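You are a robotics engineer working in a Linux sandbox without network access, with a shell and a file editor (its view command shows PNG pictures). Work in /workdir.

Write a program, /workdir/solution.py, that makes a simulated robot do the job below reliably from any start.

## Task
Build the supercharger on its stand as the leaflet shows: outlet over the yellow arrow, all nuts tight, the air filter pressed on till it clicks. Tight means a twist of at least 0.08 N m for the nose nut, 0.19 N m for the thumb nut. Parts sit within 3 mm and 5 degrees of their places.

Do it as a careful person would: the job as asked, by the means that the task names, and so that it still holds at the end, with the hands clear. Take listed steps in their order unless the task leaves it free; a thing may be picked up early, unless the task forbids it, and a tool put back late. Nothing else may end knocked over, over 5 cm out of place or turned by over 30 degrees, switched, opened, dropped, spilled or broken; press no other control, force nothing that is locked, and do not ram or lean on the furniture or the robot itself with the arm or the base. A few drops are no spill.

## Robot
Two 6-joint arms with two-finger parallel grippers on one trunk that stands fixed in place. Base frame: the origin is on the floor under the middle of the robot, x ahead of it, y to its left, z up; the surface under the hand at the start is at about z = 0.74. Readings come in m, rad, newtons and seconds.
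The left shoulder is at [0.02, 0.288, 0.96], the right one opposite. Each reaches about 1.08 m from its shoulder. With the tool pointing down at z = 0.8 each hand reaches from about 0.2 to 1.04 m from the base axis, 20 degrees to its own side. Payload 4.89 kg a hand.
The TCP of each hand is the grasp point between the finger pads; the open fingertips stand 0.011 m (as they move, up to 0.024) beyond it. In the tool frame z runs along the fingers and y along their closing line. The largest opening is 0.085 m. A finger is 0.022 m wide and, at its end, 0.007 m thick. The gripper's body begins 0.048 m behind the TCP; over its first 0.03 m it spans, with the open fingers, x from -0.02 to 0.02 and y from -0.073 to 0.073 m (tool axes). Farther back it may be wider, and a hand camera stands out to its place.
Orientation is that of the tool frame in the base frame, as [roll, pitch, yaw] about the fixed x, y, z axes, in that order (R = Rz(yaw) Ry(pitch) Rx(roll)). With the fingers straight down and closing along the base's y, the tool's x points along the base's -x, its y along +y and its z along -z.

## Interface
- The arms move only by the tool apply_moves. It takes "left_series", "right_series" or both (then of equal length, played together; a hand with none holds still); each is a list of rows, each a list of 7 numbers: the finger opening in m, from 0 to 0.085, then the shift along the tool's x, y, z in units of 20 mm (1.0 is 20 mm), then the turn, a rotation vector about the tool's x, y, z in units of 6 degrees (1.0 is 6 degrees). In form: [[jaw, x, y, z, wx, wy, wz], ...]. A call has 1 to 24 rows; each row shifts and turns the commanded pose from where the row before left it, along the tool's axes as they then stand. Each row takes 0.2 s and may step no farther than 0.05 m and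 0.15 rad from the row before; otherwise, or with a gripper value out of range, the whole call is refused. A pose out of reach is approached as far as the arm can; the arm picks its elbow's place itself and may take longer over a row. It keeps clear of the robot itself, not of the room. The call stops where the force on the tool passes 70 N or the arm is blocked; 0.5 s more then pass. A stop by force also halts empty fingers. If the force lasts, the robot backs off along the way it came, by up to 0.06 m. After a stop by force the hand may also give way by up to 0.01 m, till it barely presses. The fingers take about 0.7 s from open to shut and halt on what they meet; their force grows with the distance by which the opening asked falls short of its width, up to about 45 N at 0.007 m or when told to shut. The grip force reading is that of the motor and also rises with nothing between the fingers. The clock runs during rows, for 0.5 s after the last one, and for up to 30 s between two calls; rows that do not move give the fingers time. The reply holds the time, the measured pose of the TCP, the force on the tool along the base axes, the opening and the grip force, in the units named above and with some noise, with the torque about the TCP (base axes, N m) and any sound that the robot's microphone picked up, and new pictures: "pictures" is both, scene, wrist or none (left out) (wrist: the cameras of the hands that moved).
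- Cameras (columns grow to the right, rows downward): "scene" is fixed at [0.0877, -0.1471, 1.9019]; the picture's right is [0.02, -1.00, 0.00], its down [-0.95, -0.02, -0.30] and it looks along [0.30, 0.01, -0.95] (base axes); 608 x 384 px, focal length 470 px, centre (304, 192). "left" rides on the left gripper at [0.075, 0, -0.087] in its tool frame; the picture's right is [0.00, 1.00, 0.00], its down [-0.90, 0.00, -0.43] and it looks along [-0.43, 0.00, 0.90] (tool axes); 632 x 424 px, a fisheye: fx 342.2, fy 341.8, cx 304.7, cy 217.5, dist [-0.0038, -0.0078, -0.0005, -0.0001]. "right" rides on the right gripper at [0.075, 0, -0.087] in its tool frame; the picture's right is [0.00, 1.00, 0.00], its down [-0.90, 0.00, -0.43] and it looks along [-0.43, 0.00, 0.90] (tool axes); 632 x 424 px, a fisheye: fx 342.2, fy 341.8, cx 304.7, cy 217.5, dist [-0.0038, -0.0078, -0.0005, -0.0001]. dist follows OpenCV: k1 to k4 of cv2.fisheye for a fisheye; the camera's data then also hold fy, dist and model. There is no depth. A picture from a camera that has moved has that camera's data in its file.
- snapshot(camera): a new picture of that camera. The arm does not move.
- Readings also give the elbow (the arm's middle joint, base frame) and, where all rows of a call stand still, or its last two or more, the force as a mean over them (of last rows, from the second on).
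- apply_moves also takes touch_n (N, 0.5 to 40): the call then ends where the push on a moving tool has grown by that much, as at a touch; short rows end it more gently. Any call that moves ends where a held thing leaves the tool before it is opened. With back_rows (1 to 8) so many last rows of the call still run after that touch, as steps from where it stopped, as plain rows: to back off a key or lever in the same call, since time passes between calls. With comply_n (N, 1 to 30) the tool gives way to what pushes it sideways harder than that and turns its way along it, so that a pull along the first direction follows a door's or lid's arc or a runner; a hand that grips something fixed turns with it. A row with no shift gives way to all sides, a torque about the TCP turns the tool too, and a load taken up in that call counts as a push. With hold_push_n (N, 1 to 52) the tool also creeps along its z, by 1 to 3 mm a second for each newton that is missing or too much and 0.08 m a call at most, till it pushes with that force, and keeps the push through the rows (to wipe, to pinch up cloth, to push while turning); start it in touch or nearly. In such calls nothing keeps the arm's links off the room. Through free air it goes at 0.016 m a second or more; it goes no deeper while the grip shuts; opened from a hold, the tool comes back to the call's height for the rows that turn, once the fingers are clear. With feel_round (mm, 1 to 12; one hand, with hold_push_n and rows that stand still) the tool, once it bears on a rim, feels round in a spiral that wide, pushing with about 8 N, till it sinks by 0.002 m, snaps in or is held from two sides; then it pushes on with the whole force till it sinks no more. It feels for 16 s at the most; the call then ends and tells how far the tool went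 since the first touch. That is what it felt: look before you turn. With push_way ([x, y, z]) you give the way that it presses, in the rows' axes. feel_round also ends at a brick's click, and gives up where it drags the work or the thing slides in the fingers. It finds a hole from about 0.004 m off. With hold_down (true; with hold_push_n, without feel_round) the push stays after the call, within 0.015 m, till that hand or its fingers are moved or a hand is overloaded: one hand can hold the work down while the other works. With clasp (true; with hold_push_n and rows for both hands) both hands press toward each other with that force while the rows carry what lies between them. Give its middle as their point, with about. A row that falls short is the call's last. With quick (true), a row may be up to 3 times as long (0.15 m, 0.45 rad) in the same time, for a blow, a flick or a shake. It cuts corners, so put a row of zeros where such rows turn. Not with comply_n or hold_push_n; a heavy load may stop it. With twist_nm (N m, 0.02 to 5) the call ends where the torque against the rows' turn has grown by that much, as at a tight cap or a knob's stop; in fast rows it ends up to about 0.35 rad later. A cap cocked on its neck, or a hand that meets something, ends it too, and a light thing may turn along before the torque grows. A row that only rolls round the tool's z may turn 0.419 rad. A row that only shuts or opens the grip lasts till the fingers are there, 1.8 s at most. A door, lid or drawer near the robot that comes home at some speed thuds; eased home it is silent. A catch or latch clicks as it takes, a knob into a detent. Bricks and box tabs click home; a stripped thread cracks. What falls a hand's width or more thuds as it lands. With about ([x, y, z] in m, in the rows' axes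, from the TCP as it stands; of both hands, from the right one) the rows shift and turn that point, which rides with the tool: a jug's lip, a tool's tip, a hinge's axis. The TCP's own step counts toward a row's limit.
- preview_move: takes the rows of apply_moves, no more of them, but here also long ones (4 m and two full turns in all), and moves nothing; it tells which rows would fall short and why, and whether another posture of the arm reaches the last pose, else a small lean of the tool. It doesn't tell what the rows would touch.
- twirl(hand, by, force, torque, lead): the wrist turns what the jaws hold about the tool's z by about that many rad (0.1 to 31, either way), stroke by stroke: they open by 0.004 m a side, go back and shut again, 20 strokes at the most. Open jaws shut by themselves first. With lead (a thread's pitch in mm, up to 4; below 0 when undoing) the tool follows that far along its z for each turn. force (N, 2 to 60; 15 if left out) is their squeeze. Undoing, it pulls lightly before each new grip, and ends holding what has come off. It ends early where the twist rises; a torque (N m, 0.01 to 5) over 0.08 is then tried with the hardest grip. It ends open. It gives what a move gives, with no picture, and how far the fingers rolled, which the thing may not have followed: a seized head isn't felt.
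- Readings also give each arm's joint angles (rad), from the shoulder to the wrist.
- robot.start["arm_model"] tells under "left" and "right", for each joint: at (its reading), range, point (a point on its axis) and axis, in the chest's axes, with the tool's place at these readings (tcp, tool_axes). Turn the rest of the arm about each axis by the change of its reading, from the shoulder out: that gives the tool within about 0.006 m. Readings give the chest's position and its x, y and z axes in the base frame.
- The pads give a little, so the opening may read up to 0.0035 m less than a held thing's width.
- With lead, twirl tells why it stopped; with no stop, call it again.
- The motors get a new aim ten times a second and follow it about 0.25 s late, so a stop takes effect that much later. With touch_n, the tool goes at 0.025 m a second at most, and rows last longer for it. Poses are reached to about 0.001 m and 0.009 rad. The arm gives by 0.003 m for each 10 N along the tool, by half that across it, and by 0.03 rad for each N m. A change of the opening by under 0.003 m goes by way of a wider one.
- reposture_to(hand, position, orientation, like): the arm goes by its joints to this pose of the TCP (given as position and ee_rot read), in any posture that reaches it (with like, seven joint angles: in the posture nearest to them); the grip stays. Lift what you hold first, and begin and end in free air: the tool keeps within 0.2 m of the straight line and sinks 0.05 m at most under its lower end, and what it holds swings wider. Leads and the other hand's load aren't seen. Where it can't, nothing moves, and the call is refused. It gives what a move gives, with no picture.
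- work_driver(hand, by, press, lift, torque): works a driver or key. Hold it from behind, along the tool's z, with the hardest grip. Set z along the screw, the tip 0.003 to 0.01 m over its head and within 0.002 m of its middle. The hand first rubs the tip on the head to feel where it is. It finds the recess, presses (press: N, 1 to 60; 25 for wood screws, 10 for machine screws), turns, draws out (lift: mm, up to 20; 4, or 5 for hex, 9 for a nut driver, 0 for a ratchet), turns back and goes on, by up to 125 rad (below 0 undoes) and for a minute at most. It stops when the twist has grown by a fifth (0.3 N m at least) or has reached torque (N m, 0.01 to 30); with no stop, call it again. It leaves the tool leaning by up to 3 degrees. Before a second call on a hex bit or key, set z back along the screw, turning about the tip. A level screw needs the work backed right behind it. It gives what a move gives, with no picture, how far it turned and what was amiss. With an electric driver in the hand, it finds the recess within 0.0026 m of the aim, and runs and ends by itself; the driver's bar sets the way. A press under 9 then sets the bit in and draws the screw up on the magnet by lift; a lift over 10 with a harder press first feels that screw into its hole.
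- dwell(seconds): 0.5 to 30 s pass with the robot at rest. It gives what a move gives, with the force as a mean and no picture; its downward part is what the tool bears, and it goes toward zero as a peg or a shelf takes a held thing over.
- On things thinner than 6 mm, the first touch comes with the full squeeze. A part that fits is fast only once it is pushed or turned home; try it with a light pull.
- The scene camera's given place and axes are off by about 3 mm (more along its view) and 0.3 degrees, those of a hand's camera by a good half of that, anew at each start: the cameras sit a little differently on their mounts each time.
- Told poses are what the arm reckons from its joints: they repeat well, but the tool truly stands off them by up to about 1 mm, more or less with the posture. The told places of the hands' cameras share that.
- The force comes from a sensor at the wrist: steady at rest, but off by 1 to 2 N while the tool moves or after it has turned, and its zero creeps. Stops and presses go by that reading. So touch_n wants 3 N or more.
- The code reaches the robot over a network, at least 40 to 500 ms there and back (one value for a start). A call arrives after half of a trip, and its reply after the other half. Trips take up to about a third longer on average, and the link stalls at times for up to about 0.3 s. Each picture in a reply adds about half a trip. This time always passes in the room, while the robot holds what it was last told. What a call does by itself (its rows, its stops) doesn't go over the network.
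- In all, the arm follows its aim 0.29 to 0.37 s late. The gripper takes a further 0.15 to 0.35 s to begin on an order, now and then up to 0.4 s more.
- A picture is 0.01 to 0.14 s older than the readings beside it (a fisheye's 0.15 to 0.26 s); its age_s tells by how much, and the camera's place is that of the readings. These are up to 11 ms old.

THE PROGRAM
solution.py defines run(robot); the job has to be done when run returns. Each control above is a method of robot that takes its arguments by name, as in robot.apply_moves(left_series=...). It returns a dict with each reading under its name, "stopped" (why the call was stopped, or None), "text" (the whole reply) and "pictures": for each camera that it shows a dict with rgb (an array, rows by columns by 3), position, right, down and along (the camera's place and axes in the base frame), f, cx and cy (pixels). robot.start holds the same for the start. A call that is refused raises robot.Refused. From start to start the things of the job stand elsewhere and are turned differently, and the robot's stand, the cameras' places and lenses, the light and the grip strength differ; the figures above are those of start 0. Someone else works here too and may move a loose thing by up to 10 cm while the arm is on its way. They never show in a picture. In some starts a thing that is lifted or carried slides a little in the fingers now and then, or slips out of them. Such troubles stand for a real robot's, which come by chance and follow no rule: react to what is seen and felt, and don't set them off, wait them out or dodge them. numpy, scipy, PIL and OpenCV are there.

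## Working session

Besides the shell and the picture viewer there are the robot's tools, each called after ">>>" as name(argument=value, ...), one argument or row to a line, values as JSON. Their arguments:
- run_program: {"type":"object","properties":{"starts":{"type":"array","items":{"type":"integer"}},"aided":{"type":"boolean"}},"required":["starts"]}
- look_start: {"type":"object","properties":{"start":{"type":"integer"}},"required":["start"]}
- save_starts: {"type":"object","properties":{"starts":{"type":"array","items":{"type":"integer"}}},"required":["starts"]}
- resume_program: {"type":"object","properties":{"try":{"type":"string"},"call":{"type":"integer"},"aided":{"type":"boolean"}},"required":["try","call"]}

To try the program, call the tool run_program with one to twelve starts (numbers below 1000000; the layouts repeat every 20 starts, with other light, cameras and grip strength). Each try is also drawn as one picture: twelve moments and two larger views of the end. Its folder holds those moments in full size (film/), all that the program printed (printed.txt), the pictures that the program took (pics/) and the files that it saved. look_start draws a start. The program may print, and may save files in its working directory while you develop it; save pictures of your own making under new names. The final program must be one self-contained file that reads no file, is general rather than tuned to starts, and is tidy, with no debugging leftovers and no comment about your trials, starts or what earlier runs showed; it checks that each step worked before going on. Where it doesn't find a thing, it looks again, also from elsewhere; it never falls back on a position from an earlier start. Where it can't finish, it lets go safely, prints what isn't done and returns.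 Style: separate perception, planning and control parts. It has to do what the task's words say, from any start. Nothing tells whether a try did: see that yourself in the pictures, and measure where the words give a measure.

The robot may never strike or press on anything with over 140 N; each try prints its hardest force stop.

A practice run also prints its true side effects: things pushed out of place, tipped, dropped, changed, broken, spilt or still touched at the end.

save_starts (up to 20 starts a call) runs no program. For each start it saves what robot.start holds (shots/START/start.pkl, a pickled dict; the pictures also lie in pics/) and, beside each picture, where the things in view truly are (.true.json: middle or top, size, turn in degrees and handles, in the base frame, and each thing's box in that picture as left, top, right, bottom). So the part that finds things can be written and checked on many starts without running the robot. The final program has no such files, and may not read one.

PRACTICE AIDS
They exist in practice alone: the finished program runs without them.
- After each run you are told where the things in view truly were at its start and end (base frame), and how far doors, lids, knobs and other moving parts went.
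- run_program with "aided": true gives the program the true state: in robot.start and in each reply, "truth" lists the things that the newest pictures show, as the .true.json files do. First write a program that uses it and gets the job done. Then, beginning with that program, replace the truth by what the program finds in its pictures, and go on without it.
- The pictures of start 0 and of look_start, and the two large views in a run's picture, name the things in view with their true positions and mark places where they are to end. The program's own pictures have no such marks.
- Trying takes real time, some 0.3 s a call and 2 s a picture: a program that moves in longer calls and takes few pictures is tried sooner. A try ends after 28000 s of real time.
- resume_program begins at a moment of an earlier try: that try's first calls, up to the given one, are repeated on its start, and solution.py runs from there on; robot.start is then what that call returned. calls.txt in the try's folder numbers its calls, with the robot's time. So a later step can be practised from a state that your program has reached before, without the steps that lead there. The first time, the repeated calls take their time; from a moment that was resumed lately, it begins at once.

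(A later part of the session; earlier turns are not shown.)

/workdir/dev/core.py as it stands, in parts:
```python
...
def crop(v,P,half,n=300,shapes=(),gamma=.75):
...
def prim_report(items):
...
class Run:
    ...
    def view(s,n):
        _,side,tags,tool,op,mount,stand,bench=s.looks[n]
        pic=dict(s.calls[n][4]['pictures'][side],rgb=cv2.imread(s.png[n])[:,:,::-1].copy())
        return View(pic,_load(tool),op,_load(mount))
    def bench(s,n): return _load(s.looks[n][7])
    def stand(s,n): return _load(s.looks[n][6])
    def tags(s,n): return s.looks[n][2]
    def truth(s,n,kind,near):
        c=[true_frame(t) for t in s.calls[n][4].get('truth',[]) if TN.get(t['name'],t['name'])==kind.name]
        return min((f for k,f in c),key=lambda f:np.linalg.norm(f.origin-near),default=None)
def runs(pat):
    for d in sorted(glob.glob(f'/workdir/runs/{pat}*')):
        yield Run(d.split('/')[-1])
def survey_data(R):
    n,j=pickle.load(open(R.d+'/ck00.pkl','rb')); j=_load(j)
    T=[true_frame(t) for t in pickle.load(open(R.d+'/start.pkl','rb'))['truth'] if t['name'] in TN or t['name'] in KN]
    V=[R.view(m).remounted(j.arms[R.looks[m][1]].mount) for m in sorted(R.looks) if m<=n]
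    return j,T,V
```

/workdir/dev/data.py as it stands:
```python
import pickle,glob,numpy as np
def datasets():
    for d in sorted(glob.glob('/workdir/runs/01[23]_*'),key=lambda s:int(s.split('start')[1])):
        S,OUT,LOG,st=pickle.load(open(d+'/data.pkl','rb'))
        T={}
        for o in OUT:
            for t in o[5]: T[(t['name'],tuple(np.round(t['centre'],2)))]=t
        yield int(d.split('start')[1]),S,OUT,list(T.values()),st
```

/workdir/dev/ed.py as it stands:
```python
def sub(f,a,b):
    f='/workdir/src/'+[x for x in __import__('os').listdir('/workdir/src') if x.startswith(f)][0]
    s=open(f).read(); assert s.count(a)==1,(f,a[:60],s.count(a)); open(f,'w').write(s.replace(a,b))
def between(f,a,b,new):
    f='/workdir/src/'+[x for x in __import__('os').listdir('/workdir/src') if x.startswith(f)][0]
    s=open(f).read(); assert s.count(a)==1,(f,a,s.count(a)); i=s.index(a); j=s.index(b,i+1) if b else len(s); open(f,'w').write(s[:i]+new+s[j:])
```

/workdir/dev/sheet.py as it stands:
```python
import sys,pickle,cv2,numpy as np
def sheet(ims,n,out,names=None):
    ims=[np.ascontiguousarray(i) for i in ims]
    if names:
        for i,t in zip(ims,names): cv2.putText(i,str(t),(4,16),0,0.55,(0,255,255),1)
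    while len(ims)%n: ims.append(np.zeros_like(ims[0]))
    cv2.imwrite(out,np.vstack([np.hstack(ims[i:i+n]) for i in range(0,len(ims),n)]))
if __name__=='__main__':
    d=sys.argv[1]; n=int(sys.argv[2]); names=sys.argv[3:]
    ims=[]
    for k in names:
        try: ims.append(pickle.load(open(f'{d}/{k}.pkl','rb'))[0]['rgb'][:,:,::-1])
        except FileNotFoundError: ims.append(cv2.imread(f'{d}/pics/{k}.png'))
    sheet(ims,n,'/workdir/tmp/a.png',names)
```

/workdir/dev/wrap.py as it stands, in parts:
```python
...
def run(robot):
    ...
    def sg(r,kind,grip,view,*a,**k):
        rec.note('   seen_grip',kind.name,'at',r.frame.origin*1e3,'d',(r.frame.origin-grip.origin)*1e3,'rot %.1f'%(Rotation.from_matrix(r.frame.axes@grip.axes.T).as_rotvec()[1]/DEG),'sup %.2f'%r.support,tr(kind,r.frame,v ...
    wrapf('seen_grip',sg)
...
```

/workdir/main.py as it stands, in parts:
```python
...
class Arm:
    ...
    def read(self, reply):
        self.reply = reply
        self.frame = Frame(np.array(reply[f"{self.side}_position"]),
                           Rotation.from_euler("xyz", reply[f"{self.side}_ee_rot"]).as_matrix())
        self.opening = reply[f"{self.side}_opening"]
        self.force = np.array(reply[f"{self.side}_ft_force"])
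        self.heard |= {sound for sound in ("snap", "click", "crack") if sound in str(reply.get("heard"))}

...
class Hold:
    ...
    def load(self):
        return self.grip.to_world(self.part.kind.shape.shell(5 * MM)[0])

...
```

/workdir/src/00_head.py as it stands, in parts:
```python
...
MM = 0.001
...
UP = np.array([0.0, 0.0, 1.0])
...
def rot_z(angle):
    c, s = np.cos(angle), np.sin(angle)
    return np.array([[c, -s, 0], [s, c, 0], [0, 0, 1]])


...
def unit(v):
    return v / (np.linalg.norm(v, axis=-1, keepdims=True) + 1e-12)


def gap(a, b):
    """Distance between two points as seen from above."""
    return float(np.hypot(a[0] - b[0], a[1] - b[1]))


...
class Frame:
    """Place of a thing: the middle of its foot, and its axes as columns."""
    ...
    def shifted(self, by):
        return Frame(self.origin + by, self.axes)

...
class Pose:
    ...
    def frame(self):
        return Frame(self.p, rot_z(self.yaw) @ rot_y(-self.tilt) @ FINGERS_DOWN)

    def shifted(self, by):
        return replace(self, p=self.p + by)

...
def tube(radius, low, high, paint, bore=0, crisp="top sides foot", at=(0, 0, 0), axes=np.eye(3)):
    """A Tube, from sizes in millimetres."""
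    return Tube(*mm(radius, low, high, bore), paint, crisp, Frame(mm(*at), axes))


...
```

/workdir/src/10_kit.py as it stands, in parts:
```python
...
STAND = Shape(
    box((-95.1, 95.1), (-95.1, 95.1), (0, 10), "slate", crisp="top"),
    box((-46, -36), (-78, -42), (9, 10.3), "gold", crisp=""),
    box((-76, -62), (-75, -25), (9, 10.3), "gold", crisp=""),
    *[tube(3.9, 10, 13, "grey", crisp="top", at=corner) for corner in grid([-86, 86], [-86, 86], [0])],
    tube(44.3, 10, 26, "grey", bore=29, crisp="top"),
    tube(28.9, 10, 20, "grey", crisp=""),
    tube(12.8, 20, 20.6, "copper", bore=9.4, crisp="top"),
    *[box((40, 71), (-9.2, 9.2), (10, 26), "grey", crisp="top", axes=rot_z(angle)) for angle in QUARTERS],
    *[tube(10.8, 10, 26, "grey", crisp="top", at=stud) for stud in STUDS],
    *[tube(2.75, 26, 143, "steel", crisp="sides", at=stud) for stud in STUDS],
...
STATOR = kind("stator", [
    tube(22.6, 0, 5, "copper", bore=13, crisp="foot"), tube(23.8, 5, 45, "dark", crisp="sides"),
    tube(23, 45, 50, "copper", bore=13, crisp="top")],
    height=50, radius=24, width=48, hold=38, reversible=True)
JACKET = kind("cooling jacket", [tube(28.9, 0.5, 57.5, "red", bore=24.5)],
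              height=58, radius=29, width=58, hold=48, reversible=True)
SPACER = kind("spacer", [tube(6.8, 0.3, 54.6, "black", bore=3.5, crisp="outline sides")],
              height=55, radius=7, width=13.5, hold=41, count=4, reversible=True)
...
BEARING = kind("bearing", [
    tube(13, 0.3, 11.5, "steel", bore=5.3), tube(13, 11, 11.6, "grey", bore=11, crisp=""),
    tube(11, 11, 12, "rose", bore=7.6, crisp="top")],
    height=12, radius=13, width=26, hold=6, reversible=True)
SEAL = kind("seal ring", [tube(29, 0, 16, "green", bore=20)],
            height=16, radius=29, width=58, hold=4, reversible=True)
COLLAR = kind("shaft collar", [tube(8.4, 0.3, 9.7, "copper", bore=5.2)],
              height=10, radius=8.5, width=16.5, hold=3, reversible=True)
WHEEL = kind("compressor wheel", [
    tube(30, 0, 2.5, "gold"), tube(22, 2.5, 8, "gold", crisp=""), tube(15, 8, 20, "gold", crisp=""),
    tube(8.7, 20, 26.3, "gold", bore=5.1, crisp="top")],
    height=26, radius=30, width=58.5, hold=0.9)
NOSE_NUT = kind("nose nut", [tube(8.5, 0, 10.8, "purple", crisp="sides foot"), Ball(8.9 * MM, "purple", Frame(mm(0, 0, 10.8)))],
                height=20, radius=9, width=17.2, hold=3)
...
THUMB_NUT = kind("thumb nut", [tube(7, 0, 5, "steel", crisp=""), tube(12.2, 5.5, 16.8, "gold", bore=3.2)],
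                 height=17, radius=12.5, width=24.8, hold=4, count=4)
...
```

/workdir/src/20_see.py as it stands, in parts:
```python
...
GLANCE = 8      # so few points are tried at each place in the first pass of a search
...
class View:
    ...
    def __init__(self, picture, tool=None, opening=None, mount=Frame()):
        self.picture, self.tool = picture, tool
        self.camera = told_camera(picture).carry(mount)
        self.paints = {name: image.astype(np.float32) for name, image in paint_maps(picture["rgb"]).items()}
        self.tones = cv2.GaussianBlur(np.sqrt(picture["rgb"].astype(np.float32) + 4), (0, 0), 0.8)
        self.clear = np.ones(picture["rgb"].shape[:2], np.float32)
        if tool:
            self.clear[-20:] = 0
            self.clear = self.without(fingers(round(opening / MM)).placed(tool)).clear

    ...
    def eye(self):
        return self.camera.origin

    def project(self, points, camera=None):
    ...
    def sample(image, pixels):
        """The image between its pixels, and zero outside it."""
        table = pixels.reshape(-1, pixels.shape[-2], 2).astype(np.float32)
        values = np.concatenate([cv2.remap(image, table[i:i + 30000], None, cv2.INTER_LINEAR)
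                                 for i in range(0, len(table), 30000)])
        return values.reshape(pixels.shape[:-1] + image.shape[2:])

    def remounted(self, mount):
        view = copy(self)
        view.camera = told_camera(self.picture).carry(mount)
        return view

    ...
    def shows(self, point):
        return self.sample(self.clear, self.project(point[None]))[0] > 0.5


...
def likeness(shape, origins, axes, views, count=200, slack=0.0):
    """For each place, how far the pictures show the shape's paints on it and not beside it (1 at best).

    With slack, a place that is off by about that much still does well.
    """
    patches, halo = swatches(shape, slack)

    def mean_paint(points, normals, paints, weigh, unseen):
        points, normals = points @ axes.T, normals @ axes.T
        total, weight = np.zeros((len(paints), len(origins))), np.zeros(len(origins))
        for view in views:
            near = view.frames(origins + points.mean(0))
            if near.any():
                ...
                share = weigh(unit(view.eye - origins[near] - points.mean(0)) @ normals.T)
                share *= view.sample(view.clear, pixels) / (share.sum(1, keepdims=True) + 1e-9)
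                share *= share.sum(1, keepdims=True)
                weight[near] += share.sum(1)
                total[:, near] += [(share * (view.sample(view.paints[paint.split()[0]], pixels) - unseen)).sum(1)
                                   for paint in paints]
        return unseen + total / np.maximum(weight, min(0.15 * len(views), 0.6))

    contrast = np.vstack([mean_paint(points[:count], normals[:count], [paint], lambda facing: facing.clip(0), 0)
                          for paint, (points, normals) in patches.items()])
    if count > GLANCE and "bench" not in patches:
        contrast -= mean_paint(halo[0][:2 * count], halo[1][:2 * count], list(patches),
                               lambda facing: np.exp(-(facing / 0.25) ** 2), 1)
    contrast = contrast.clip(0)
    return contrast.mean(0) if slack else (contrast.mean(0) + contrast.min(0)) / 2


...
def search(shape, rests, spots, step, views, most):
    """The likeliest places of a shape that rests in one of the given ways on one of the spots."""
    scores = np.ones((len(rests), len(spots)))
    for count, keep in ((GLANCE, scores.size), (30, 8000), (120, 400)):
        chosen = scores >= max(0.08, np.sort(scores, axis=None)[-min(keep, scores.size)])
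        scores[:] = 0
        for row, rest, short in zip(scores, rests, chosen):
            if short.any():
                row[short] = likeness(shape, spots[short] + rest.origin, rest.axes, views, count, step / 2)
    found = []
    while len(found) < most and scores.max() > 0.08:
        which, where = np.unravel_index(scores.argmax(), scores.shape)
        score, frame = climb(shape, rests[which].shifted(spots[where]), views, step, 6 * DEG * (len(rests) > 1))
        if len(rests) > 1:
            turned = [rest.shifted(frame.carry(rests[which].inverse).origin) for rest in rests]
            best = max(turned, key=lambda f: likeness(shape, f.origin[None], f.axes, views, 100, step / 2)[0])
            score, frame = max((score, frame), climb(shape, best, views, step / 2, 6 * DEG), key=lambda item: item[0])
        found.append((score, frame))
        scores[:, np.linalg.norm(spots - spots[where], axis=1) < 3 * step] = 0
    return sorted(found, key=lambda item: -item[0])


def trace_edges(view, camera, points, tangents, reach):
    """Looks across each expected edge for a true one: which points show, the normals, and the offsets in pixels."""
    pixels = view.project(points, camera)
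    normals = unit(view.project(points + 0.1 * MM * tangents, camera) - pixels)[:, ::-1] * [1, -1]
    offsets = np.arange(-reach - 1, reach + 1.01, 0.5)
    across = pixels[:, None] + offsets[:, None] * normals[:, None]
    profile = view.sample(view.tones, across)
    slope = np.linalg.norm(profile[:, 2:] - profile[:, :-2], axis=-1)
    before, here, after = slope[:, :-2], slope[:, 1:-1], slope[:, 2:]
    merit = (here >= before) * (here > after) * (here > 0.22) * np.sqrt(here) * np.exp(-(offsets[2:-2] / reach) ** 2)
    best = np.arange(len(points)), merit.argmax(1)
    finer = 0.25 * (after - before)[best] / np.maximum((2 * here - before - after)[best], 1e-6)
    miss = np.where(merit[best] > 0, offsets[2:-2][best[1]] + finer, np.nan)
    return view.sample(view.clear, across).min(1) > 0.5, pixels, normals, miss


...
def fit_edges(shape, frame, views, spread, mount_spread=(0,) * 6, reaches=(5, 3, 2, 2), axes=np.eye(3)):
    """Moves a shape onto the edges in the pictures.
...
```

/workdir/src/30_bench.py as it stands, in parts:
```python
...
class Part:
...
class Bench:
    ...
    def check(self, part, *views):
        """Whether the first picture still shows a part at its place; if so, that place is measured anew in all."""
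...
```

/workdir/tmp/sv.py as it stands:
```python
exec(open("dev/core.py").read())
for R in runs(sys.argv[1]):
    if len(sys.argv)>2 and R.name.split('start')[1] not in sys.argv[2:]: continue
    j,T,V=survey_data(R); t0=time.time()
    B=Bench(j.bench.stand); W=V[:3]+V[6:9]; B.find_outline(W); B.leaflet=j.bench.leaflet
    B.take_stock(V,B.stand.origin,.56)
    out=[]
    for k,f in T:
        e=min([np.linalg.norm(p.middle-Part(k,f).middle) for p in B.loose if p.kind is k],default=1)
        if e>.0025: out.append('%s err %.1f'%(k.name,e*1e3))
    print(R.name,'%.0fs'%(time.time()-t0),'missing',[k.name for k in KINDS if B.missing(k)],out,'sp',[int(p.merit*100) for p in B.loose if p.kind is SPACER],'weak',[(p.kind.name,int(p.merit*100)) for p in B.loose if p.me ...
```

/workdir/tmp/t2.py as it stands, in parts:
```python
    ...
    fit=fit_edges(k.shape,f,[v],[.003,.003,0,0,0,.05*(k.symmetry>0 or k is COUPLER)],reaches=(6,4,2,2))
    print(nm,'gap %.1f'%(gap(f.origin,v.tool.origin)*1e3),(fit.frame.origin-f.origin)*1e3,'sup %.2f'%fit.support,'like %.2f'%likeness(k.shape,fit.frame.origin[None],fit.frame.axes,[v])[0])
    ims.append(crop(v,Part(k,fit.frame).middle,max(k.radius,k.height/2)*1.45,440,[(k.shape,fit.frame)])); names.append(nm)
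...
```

View /workdir/tmp/a.png

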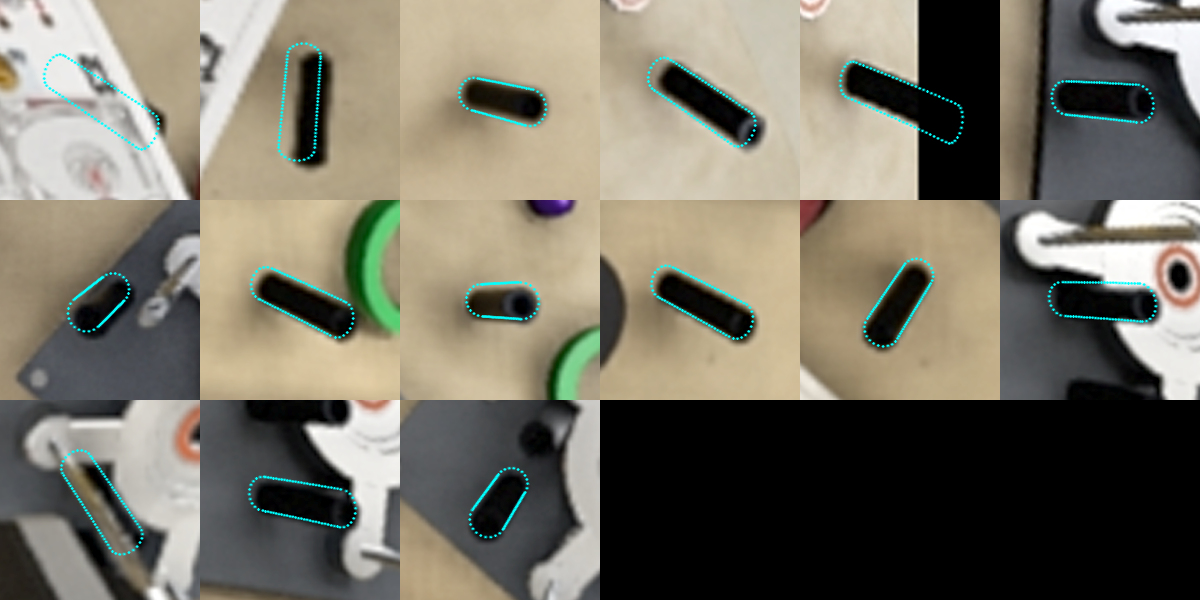

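```bash
cd /workdir; cat > tmp/q.py <<'E'
exec(open("dev/core.py").read())
import collections
old=trace_edges
def make(g,thr):
  def trace_edges(view, camera, points, tangents, reach):
    if getattr(view,'g',None)!=g: view.lin=cv2.GaussianBlur((view.picture['rgb'].astype(np.float32)/255)**g,(0,0),.8); view.g=g
    pixels = view.project(points, camera)
    normals = unit(view.project(points + 0.1 * MM * tangents, camera) - pixels)[:, ::-1] * [1, -1]
    offsets = np.arange(-reach - 1, reach + 1.01, 0.5)
    across = pixels[:, None] + offsets[:, None] * normals[:, None]
    profile = view.sample(view.lin, across)
    slope = np.linalg.norm((profile[:, 2:] - profile[:, :-2])/(profile.mean(1,keepdims=True)+.12**g), axis=-1)
    before, here, after = slope[:, :-2], slope[:, 1:-1], slope[:, 2:]
    merit = (here >= before) * (here > after) * (here > thr*g) * np.sqrt(here) * np.exp(-(offsets[2:-2] / reach) ** 2)
    best = np.arange(len(points)), merit.argmax(1)
    finer = 0.25 * (after - before)[best] / np.maximum((2 * here - before - after)[best], 1e-6)
    miss = np.where(merit[best] > 0, offsets[2:-2][best[1]] + finer, np.nan)
    return view.sample(view.clear, across).min(1) > 0.5, pixels, normals, miss
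  return trace_edges
RS=[(R,)+survey_data(R) for R in runs('022') if R.name[9:] in sys.argv[2:]]
for g in map(float,sys.argv[1].split(',')):
    trace_edges=make(g,.035) if g else old; row=[]; sup=collections.defaultdict(list); Z=[]
    for R,j,T,V in RS:
        for o,side in ((0,'right'),(6,'left')):
            W=[v.remounted(Frame()) for v in V[o:o+6]]
            fit=fit_edges(STAND, j.arms[side].stand, W[2:], [5 * MM, 5 * MM, 0.1 * MM, 0, 0, 0.05], [2 * MM] * 3 + [0.003] * 3, reaches=(8, 5, 3, 2, 2))
            W=[v.remounted(fit.mount) for v in W]; E=[]; A=[]
            for v in W:
                for k,f in T:
                    if k in (SPACER,JACKET,SEAL,NOSE_NUT,THUMB_NUT,COLLAR,BEARING,STATOR) and v.shows(Part(k,f).middle) and gap(f.origin,v.eye)<.33:
                        ft=fit_edges(k.shape,f,[v],[4*MM,4*MM,0,0,0,0],reaches=(4,3,2)); sup[k.name].append(ft.support)
                        e=(ft.frame.origin-f.origin)[:2]*1e3; d=(f.origin-v.eye); E.append(e); A.append(np.c_[np.eye(2),d[:2]/-d[2]])
            E=np.concatenate(E); A=np.vstack(A); x=least_squares(lambda x:A@x-E,[0,0,0],loss='cauchy',f_scale=.7)
            row.append('%+.1f/%.2f'%(x.x[2],np.median(abs(x.fun)))); Z.append((x.x[2],np.median(abs(x.fun))))
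    Z=np.array(Z); print('g',g,*row,'| z mean %.2f sd %.2f mad %.2f'%(Z[:,0].mean(),Z[:,0].std(),Z[:,1].mean())); print('    ',*['%s %.2f'%(k[:6],np.median(a)) for k,a in sup.items()],flush=True)
E
(python3 tmp/q.py 0,1 14 18 0 12 6 7 > tmp/o1 2>&1 &  python3 tmp/q.py 1.6,2.2 14 18 0 12 6 7 > tmp/o2 2>&1; wait); cat tmp/o1 tmp/o2
```

```text
g 0.0 +1.7/0.72 +0.8/0.36 +1.0/0.37 +1.2/0.52 +0.7/0.79 +0.9/0.66 +1.2/0.75 +0.7/0.66 +1.6/0.59 +1.0/0.73 +1.3/0.52 +1.5/0.34 | z mean 1.13 sd 0.31 mad 0.58
     spacer 0.94 seal r 0.90 shaft  0.80 nose n 1.00 thumb  0.94 stator 0.88 coolin 0.91 bearin 0.82
g 1.0 +1.4/0.66 +0.7/0.36 +1.1/0.36 +1.2/0.37 +1.1/0.77 +1.2/0.47 +1.4/0.61 +0.8/0.67 +1.3/0.56 +1.1/0.54 +1.2/0.48 +1.4/0.32 | z mean 1.15 sd 0.22 mad 0.51
     spacer 1.00 seal r 0.92 shaft  0.82 nose n 1.00 thumb  0.94 stator 0.92 coolin 0.88 bearin 0.85
g 1.6 +1.4/0.71 +0.7/0.41 +1.1/0.37 +1.0/0.28 +1.0/0.69 +1.2/0.49 +1.3/0.65 +0.5/0.62 +1.4/0.49 +0.8/0.52 +1.1/0.41 +1.3/0.33 | z mean 1.08 sd 0.27 mad 0.50
     spacer 1.00 seal r 0.89 shaft  0.84 nose n 1.00 thumb  0.91 stator 0.93 coolin 0.85 bearin 0.86
g 2.2 +1.2/0.66 +0.7/0.45 +1.1/0.41 +1.0/0.32 +0.9/0.77 +1.1/0.43 +1.4/0.79 +0.5/0.57 +1.3/0.55 +0.7/0.61 +1.0/0.40 +1.3/0.32 | z mean 1.02 sd 0.26 mad 0.52
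     spacer 0.99 seal r 0.83 shaft  0.83 nose n 0.98 thumb  0.89 stator 0.92 coolin 0.83 bearin 0.86
```

```bash
cd /workdir; python3 - <<'E'
exec(open('dev/ed.py').read())
sub('20','''cv2.GaussianBlur(np.sqrt(picture["rgb"].astype(np.float32) + 4), (0, 0), 0.8)''','''cv2.GaussianBlur((picture["rgb"].astype(np.float32) / 255) ** 1.2, (0, 0), 0.8)''')
sub('20','''    slope = np.linalg.norm(profile[:, 2:] - profile[:, :-2], axis=-1)
''','''    slope = np.linalg.norm((profile[:, 2:] - profile[:, :-2]) / (profile.mean(1, keepdims=True) + 0.08), axis=-1)
''')
sub('20','(here > 0.22)','(here > 0.042)')
E
cat > tmp/q.py <<'E'
exec(open("dev/core.py").read())
import collections
items=[]; parts=collections.defaultdict(list); Z=[]
for R in runs('022'):
    j,T,V=survey_data(R)
    for o,side in ((0,'right'),(6,'left')):
        W=[v.remounted(Frame()) for v in V[o:o+6]]
        fit=fit_edges(STAND, j.arms[side].stand, W[2:], [5 * MM, 5 * MM, 0.1 * MM, 0, 0, 0.05], [2 * MM] * 3 + [0.003] * 3, reaches=(8, 5, 3, 2, 2))
        W=[v.remounted(fit.mount) for v in W]; E=[]; A=[]
        for v in W:
            for k,f in T:
                if k in (SPACER,JACKET,SEAL,NOSE_NUT,THUMB_NUT,COLLAR,BEARING,STATOR) and v.shows(Part(k,f).middle) and gap(f.origin,v.eye)<.33:
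                    ft=fit_edges(k.shape,f,[v],[4*MM,4*MM,0,0,0,0],reaches=(4,3,2))
                    e=(ft.frame.origin-f.origin)[:2]*1e3; d=(f.origin-v.eye); E.append(e); A.append(np.c_[np.eye(2),d[:2]/-d[2]]); parts[k.name].append((e@unit(d[:2]),np.hypot(*d[:2])/-d[2]))
        E=np.concatenate(E); A=np.vstack(A); x=least_squares(lambda x:A@x-E,[0,0,0],loss='cauchy',f_scale=.7).x; Z.append(x[2])
        items+=[(STAND,fit.frame.shifted(x[2]*MM*UP),v) for v in W[2:]]
print(np.mean(Z),np.std(Z))
for k,a in parts.items(): a=np.array(a); a=a[a[:,1]>.3]; print(k,'%.2f'%np.median(a[:,0]/a[:,1]),end='; ')
print(); prim_report(items)
E
python3 tmp/q.py
```

```text
1.1085067999491438 0.22269167945075777
spacer 1.22; seal ring 0.61; shaft collar 1.48; nose nut 1.33; thumb nut 0.40; stator 0.34; cooling jacket 0.94; bearing 1.19; 
   box [190. 190.  10.] hi n 11074 found 0.99 dr,dz [ 0.01 -1.02] mad 0.31
   r3.9 z13.0 rim n 7602 found 1.00 dr,dz [-0.22 -0.98] mad 0.26
   r44.3 z26.0 rim n 6144 found 1.00 dr,dz [-0.4  -0.51] mad 0.20
   r29.0 z26.0 rim n 8640 found 0.96 dr,dz [-0.21 -1.18] mad 0.55
   r12.8 z20.6 rim n 4032 found 1.00 dr,dz [ 0.2  -0.89] mad 0.28
   r9.4 z20.6 rim n 2976 found 0.98 dr,dz [-0.12 -1.11] mad 0.18
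   box [31. 18. 16.] hi n 7676 found 0.99 dr,dz [-0.28 -1.28] mad 0.24
   r10.8 z26.0 rim n 8398 found 1.00 dr,dz [-0.19 -0.89] mad 0.30
   r2.8 z84.5 side n 21145 found 0.99 dr,dz [ 0.08 -0.23] mad 0.44
   r2.1 z144.0 rim n 6734 found 0.97 dr,dz [-0.13 -0.75] mad 0.46
   r2.7 z84.5 side n 1461 found 0.97 dr,dz [ 0.07 -0.  ] mad 0.46
```

```bash
cd /workdir; python3 - <<'E'
exec(open('dev/ed.py').read())
sub('10','tube(3.9, 10, 13','tube(3.7, 10, 13'); sub('10','tube(44.3, 10, 26, "grey", bore=29,','tube(44, 10, 26, "grey", bore=28.8,'); sub('10','tube(28.9, 10, 20','tube(28.7, 10, 20')
sub('10','tube(12.8, 20, 20.6, "copper", bore=9.4','tube(13, 20, 20.6, "copper", bore=9.3'); sub('10','(-9.2, 9.2)','(-9, 9)'); sub('10','tube(10.8, 10, 26','tube(10.6, 10, 26')
E
cat > tmp/ck.py <<'E'
exec(open("dev/core.py").read())
import collections
acc=collections.defaultdict(list); items=collections.defaultdict(list); t0=time.time()
for R in runs(sys.argv[1]):
    if R.name[9:] not in sys.argv[2:]: continue
    ns=sorted(R.looks)
    for i,n in enumerate(ns[:-2]):
        if R.tags(n)[:2]==['look','pick'] and R.tags(ns[i-1])[2]=='approach' and ns[i+1] in R.grips:
            k=R.grips[ns[i+1]][0]; v0,v1,v2=R.view(ns[i-1]),R.view(n),R.view(ns[i+1]); B=R.bench(ns[i-1]); st=R.stand(n)
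            ps=[p for p in B.loose if p.kind is k]
            if not ps: continue
            p=min(ps,key=lambda p:gap(p.middle,v2.tool.origin)); f=R.truth(n,k,p.frame.origin)
            if f is None or gap(Part(k,f).middle,p.middle)>.02 or gap(Part(k,f).middle,v2.tool.origin)>.06: continue
            off=(st.origin-np.round(st.origin,2))*[1,1,0]; tm=Part(k,f).middle+off; A=rot_z(v1.tool.yaw)
            p.frame=p.frame.shifted(np.r_[np.random.uniform(-4,4,2),0]*MM)
            a=B.check(p,v0); m0=p.merit; e0=(p.middle-tm)@A*1e3
            b=B.check(p,v1,v0); e1=(p.middle-tm)@A*1e3
            acc[k.name+('' if f.upright else '~')].append((*e0[:2],*e1[:2],m0,p.merit)); items[k.name].append((k.shape,p.frame,v1)); items[k.name].append((k.shape,p.frame,v0))
            if not(a and b) or np.hypot(*e1[:2])>1.5 or np.hypot(*e0[:2])>2.5: print(R.name,n,k.name,a,b,e0,e1,'%.2f %.2f'%(m0,p.merit))
pickle.dump(dict(acc),open('tmp/ck_%s.pkl'%sys.argv[2],'wb')); print(time.time()-t0)
E
(python3 tmp/ck.py 022 0 6 10 3 11 16 > tmp/o1 2>&1 &  python3 tmp/ck.py 022 12 14 15 7 18 19 > tmp/o2 2>&1; wait); cat tmp/o1 tmp/o2 | cut -c1-220; cat > tmp/ck2.py <<'E'
import pickle,numpy as np
np.set_printoptions(precision=2,suppress=True)
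a=pickle.load(open('tmp/ck_0.pkl','rb')); b=pickle.load(open('tmp/ck_12.pkl','rb'))
for k in {*a,*b}:
    x=np.array(a.get(k,[])+b.get(k,[])); print(k[:9].ljust(9),len(x),'mean',x[:,:4].mean(0),'sd',x[:,:4].std(0),'merit min',x[:,4:].min(0),'med',np.median(x[:,4:],axis=0))
E
python3 tmp/ck2.py
```

```text
022_start14 135 spacer False True [-3.26  1.07 -0.01] [ 1.01 -0.79 -0.01] 0.35 0.22
022_start14 162 spacer True True [11.76 -1.14 -0.01] [ 0.78 -0.86 -0.01] 0.18 0.56
022_start14 262 spacer True True [1.16 2.08 0.99] [-4.2   0.8   0.99] 0.88 0.23
022_start7 148 spacer False True [2.84 1.94 0.  ] [-0.1  -0.12  0.  ] 0.46 0.18
022_start7 175 spacer True True [12.53 -0.14  0.  ] [10.75  0.64  0.  ] 0.22 0.20
91.76766037940979Traceback (most recent call last):
  File "/workdir/tmp/ck2.py", line 3, in <module>
    a=pickle.load(open('tmp/ck_0.pkl','rb')); b=pickle.load(open('tmp/ck_12.pkl','rb'))
                  ~~~~^^^^^^^^^^^^^^^^^^^^^
FileNotFoundError: [Errno 2] No such file or directory: 'tmp/ck_0.pkl'
```

```bash
cd /workdir; sed -i 's/; items\[k.name\].append((k.shape,p.frame,v1)); items\[k.name\].append((k.shape,p.frame,v0))//' tmp/ck.py; rm -f tmp/a.png; cat > tmp/q.py <<'E'
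exec(open("dev/core.py").read())
ims=[]
for d,n in (('022_start14',135),('022_start14',162),('022_start14',262),('022_start7',148),('022_start7',175),('022_start18',135)):
    R=Run(d); ns=sorted(R.looks); m=ns[ns.index(n)-1]
    for q in (m,n):
        v=R.view(q); f=R.truth(n,SPACER,R.view(n).tool.origin); p=Part(SPACER,f)
        ims.append(crop(v,p.middle,.03,200,[(SPACER.shape,f)],gamma=.55))
        w=copy(v); w.picture=dict(v.picture,rgb=np.repeat((v.paints['black']*v.clear*255).astype(np.uint8)[...,None],3,2)); ims.append(crop(w,p.middle,.03,200,gamma=1))
        print(d,q,'like %.2f'%likeness(SPACER.shape,f.origin[None],f.axes,[v])[0],'sup %.2f'%fit_edges(SPACER.shape,f,[v],[1e-3,1e-3,0,0,0,0],reaches=(3,2)).support)
cv2.imwrite('tmp/a.png',np.vstack([np.hstack(ims[i:i+4]) for i in range(0,len(ims),4)]))
E
python3 tmp/q.py
```

```text
022_start14 131 like 0.31 sup 1.00
022_start14 135 like 0.59 sup 1.00
022_start14 158 like 0.16 sup 1.00
022_start14 162 like 0.50 sup 1.00
022_start14 258 like 0.10 sup 0.00
022_start14 262 like 0.00 sup 0.12
022_start7 144 like 0.17 sup 0.91
022_start7 148 like 0.27 sup 0.78
022_start7 171 like 0.09 sup 1.00
022_start7 175 like 0.37 sup 1.00
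022_start18 131 like 0.25 sup 1.00
022_start18 135 like 0.67 sup 1.00
```

View /workdir/tmp/a.png

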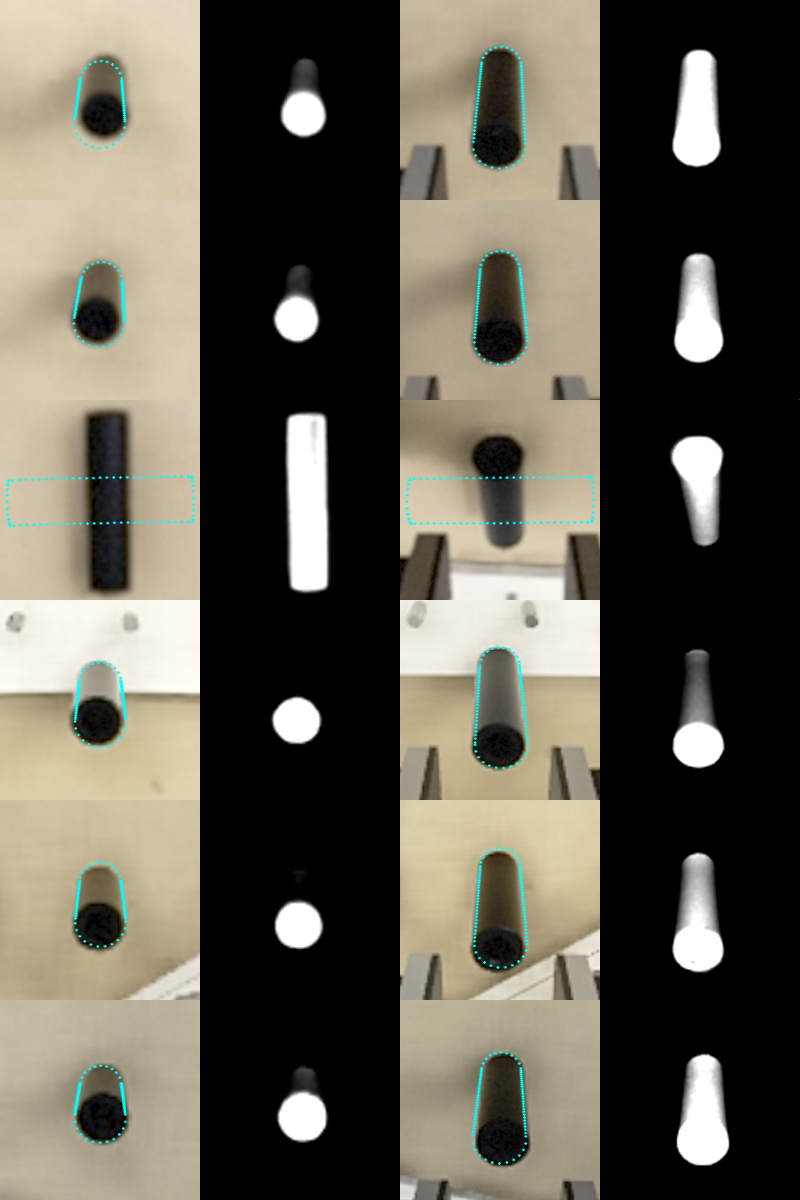

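```bash
cd /workdir; python3 - <<'E'
exec(open('dev/ed.py').read())
sub('20','''lambda facing: facing.clip(0), 0)
''','''lambda facing: facing.clip(0) ** 3, 0)
''')
sub('20','''    With slack, a place that is off by about that much still does well.
''','''    With slack, a place that is off by about that much still does well. Faces seen aslant mirror
    what is round them, so they count for little.
''')
sub('20','''    for count, keep in ((GLANCE, scores.size), (30, 8000), (120, 400)):
        chosen =''','''    for count, keep in ((GLANCE, scores.size), (30, 8000), (120, 400))[2 * (scores.size <= 400):]:
        chosen =''')
E
(python3 tmp/ck.py 022 0 6 10 3 11 16 > tmp/o1 2>&1 &  python3 tmp/ck.py 022 12 14 15 7 18 19 > tmp/o2 2>&1; wait); cat tmp/o1 tmp/o2 | cut -c1-220; python3 tmp/ck2.py
```

```text
022_start0 330 compressor wheel True True [ 2.98 -5.07  0.01] [ 2.7  -5.06  0.01] 0.17 0.18
022_start10 363 compressor wheel False False [-5.86 -0.6  -0.  ] [-5.86 -0.6  -0.  ] 0.37 0.37
022_start6 111 cooling jacket True True [-1.74  1.99 -0.  ] [ 0.51  0.21 -0.  ] 0.61 0.27
022_start6 472 thumb nut True True [-1.64 -3.17 -0.  ] [ 0.91 -0.59 -0.  ] 0.71 0.37
48.592259645462036
022_start14 262 spacer True True [1.15 2.07 0.99] [-4.14  0.8   0.99] 0.96 0.32
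022_start18 203 spacer True True [-3.92  5.86  0.01] [ 0.87 -0.12  0.01] 0.29 0.29
41.27377533912659
nose nut  5 mean [-0.75 -0.32 -0.02 -0.09] sd [0.82 0.36 0.49 0.28] merit min [0.83 0.68] med [0.84 0.79]
spacer~   3 mean [ 0.36  0.99 -1.27  0.53] sd [0.56 0.86 2.03 0.25] merit min [0.6  0.32] med [0.77 0.67]
cooling j 10 mean [-0.32  0.31  0.03  0.08] sd [0.83 0.66 0.5  0.3 ] merit min [0.55 0.27] med [0.63 0.59]
seal ring 5 mean [-0.43 -0.3   0.32 -0.21] sd [0.63 0.5  0.14 0.4 ] merit min [0.73 0.52] med [0.76 0.66]
stator    11 mean [-0.66  0.14 -0.43  0.13] sd [0.52 0.39 0.46 0.37] merit min [0.39 0.32] med [0.52 0.48]
shaft col 5 mean [-0.49  0.02  0.19  0.24] sd [0.88 0.46 0.37 0.25] merit min [0.69 0.55] med [0.77 0.74]
outlet co 5 mean [-0.22 -0.05  0.26 -0.21] sd [0.5  0.74 0.25 0.24] merit min [0.71 0.56] med [0.74 0.6 ]
thumb nut 5 mean [-0.17 -0.61  0.67 -0.09] sd [0.76 1.35 0.32 0.29] merit min [0.7  0.37] med [0.71 0.69]
spacer    32 mean [-0.02  0.31  0.43  0.04] sd [0.87 1.13 0.36 0.47] merit min [0.29 0.25] med [0.51 0.63]
compresso 5 mean [-0.54 -0.96 -0.55 -1.04] sd [2.9  2.13 2.84 2.05] merit min [0.17 0.18] med [0.31 0.37]
bearing   5 mean [-0.61  0.61  0.36 -0.14] sd [0.75 0.52 0.24 0.49] merit min [0.21 0.33] med [0.35 0.34]
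back plat 6 mean [0.71 0.76 0.36 0.07] sd [0.28 0.7  0.2  0.41] merit min [0.62 0.42] med [0.65 0.62]
rotor     12 mean [-0.03  0.32 -0.05  0.09] sd [0.27 0.51 0.21 0.25] merit min [0.42 0.36] med [0.48 0.47]
volute    5 mean [-0.24  0.81 -0.02  0.81] sd [0.23 0.45 0.2  0.42] merit min [0.46 0.43] med [0.49 0.48]
```

```bash
cd /workdir; (python3 tmp/sv.py 022 3 11 7 10 0 6 > tmp/o1 2>&1 &  python3 tmp/sv.py 022 12 14 15 16 18 19 > tmp/o2 2>&1; wait); cat tmp/o1 tmp/o2 | sed 's/\[ *[0-9.-]* *[0-9.-]* *\] \[ *[0-9.-]* *[0-9.-]* *\]$//' | cut -c1-200
```

```text
022_start0 57s missing ['volute'] ['volute err 1000.0'] sp [76, 76, 64, 57] weak [] 
022_start10 50s missing [] ['volute err 2.7'] sp [63, 55, 44, 27] weak [('spacer', 27)] 
022_start11 43s missing [] [] sp [61, 56, 44, 37] weak [] 
022_start3 27s missing [] [] sp [66, 64, 39, 38] weak [] 
022_start6 28s missing [] ['spacer err 2.6', 'back plate err 3.2'] sp [56, 54, 44, 43] weak [('back plate', 30)] 
022_start7 25s missing [] [] sp [67, 67, 63, 63] weak [] 
022_start12 57s missing [] ['spacer err 2.5'] sp [74, 74, 71, 68] weak [] 
022_start14 49s missing [] ['back plate err 3.0'] sp [57, 49, 44, 33] weak [('back plate', 32), ('stator', 32), ('bearing', 30)] 
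022_start15 51s missing [] [] sp [59, 52, 48, 46] weak [] 
022_start16 29s missing [] ['back plate err 2.6'] sp [72, 72, 57, 50] weak [] 
022_start18 29s missing [] ['back plate err 2.6', 'volute err 2.6'] sp [60, 59, 58, 55] weak [] 
022_start19 25s missing [] [] sp [67, 64, 51, 49] weak [] 
```

```bash
cd /workdir; python3 - <<'E'
exec(open('dev/ed.py').read())
sub('20','''    contrast = np.vstack([mean_paint(points[:count], normals[:count], [paint], lambda facing: facing.clip(0) ** 3, 0)
                          for paint, (points, normals) in patches.items()])
''','''    contrast = np.vstack([mean_paint(points[:count], normals[:count], [paint],
                                     lambda facing: facing.clip(0) ** (3 if paint == "black" else 1), 0)
                          for paint, (points, normals) in patches.items()])
''')
sub('20','''Faces seen aslant mirror
    what is round them, so they count for little.''','''Glossy black faces
    that are seen aslant mirror what is round them, so they count for little.''')
E
(python3 tmp/ck.py 022 0 6 10 3 11 16 > tmp/o1 2>&1 &  python3 tmp/ck.py 022 12 14 15 7 18 19 > tmp/o2 2>&1; wait); cat tmp/o1 tmp/o2 | cut -c1-220; python3 tmp/ck2.py | grep "compr\|spacer\|bear\|thumb\|cool"
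rm -f tmp/a.png; cat > tmp/q.py <<'E'
exec(open("dev/core.py").read())
ims=[]
for d,n,k in (('022_start0',330,WHEEL),('022_start10',363,WHEEL),('022_start6',472,THUMB_NUT),('022_start18',203,SPACER)):
    R=Run(d); ns=sorted(R.looks); m=ns[ns.index(n)-1]
    for q in (m,n):
        v=R.view(q); f=R.truth(n,k,R.view(n).tool.origin); p=Part(k,f); h=max(.03,k.radius*1.5)
        ims.append(crop(v,p.middle,h,250,[(k.shape,f)]))
        w=copy(v); w.picture=dict(v.picture,rgb=np.repeat((v.paints['black' if k is SPACER else 'gold']*v.clear*255).astype(np.uint8)[...,None],3,2)); ims.append(crop(w,p.middle,h,250,gamma=1))
        print(d,q,'like %.2f'%likeness(k.shape,f.origin[None],f.axes,[v])[0],'sup %.2f'%fit_edges(k.shape,f,[v],[1e-3,1e-3,0,0,0,0],reaches=(3,2)).support)
cv2.imwrite('tmp/a.png',np.vstack([np.hstack(ims[i:i+4]) for i in range(0,len(ims),4)]))
E
python3 tmp/q.py
```

```text
022_start10 204 spacer False True [ 3.95 -3.77 -0.  ] [ 0.82  0.16 -0.  ] 0.27 0.36
022_start10 230 spacer True True [ 2.8   0.47 -0.  ] [ 3.13 -0.14 -0.  ] 0.26 0.31
022_start6 111 cooling jacket True True [-1.73  1.99 -0.  ] [ 0.5   0.21 -0.  ] 0.52 0.26
022_start6 472 thumb nut True True [-1.59 -3.19 -0.  ] [ 0.92 -0.55 -0.  ] 0.71 0.37
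35.611971378326416
022_start14 262 spacer True True [1.13 2.07 0.99] [-4.21  0.82  0.99] 0.96 0.33
32.05721569061279
bearing   5 mean [-0.59  0.62  0.36 -0.13] sd [0.75 0.54 0.24 0.49] merit min [0.21 0.34] med [0.35 0.34]
compresso 5 mean [-0.17 -0.05  0.07  0.07] sd [0.39 0.71 0.27 0.3 ] merit min [0.25 0.28] med [0.3  0.35]
spacer~   3 mean [ 0.42  1.   -1.27  0.53] sd [0.51 0.86 2.08 0.26] merit min [0.6  0.33] med [0.77 0.68]
spacer    32 mean [ 0.29 -0.05  0.51  0.05] sd [0.96 0.96 0.58 0.46] merit min [0.26 0.25] med [0.51 0.63]
thumb nut 5 mean [-0.17 -0.59  0.67 -0.08] sd [0.74 1.37 0.32 0.28] merit min [0.7  0.37] med [0.72 0.69]
cooling j 10 mean [-0.32  0.3   0.03  0.08] sd [0.83 0.66 0.5  0.3 ] merit min [0.43 0.26] med [0.52 0.49]
022_start0 326 like 0.29 sup 1.00
022_start0 330 like 0.54 sup 0.95
022_start10 359 like 0.29 sup 1.00
022_start10 363 like 0.44 sup 0.92
022_start6 468 like 0.44 sup 0.26
022_start6 472 like 0.78 sup 0.54
022_start18 199 like 0.29 sup 0.76
022_start18 203 like 0.44 sup 0.76
```

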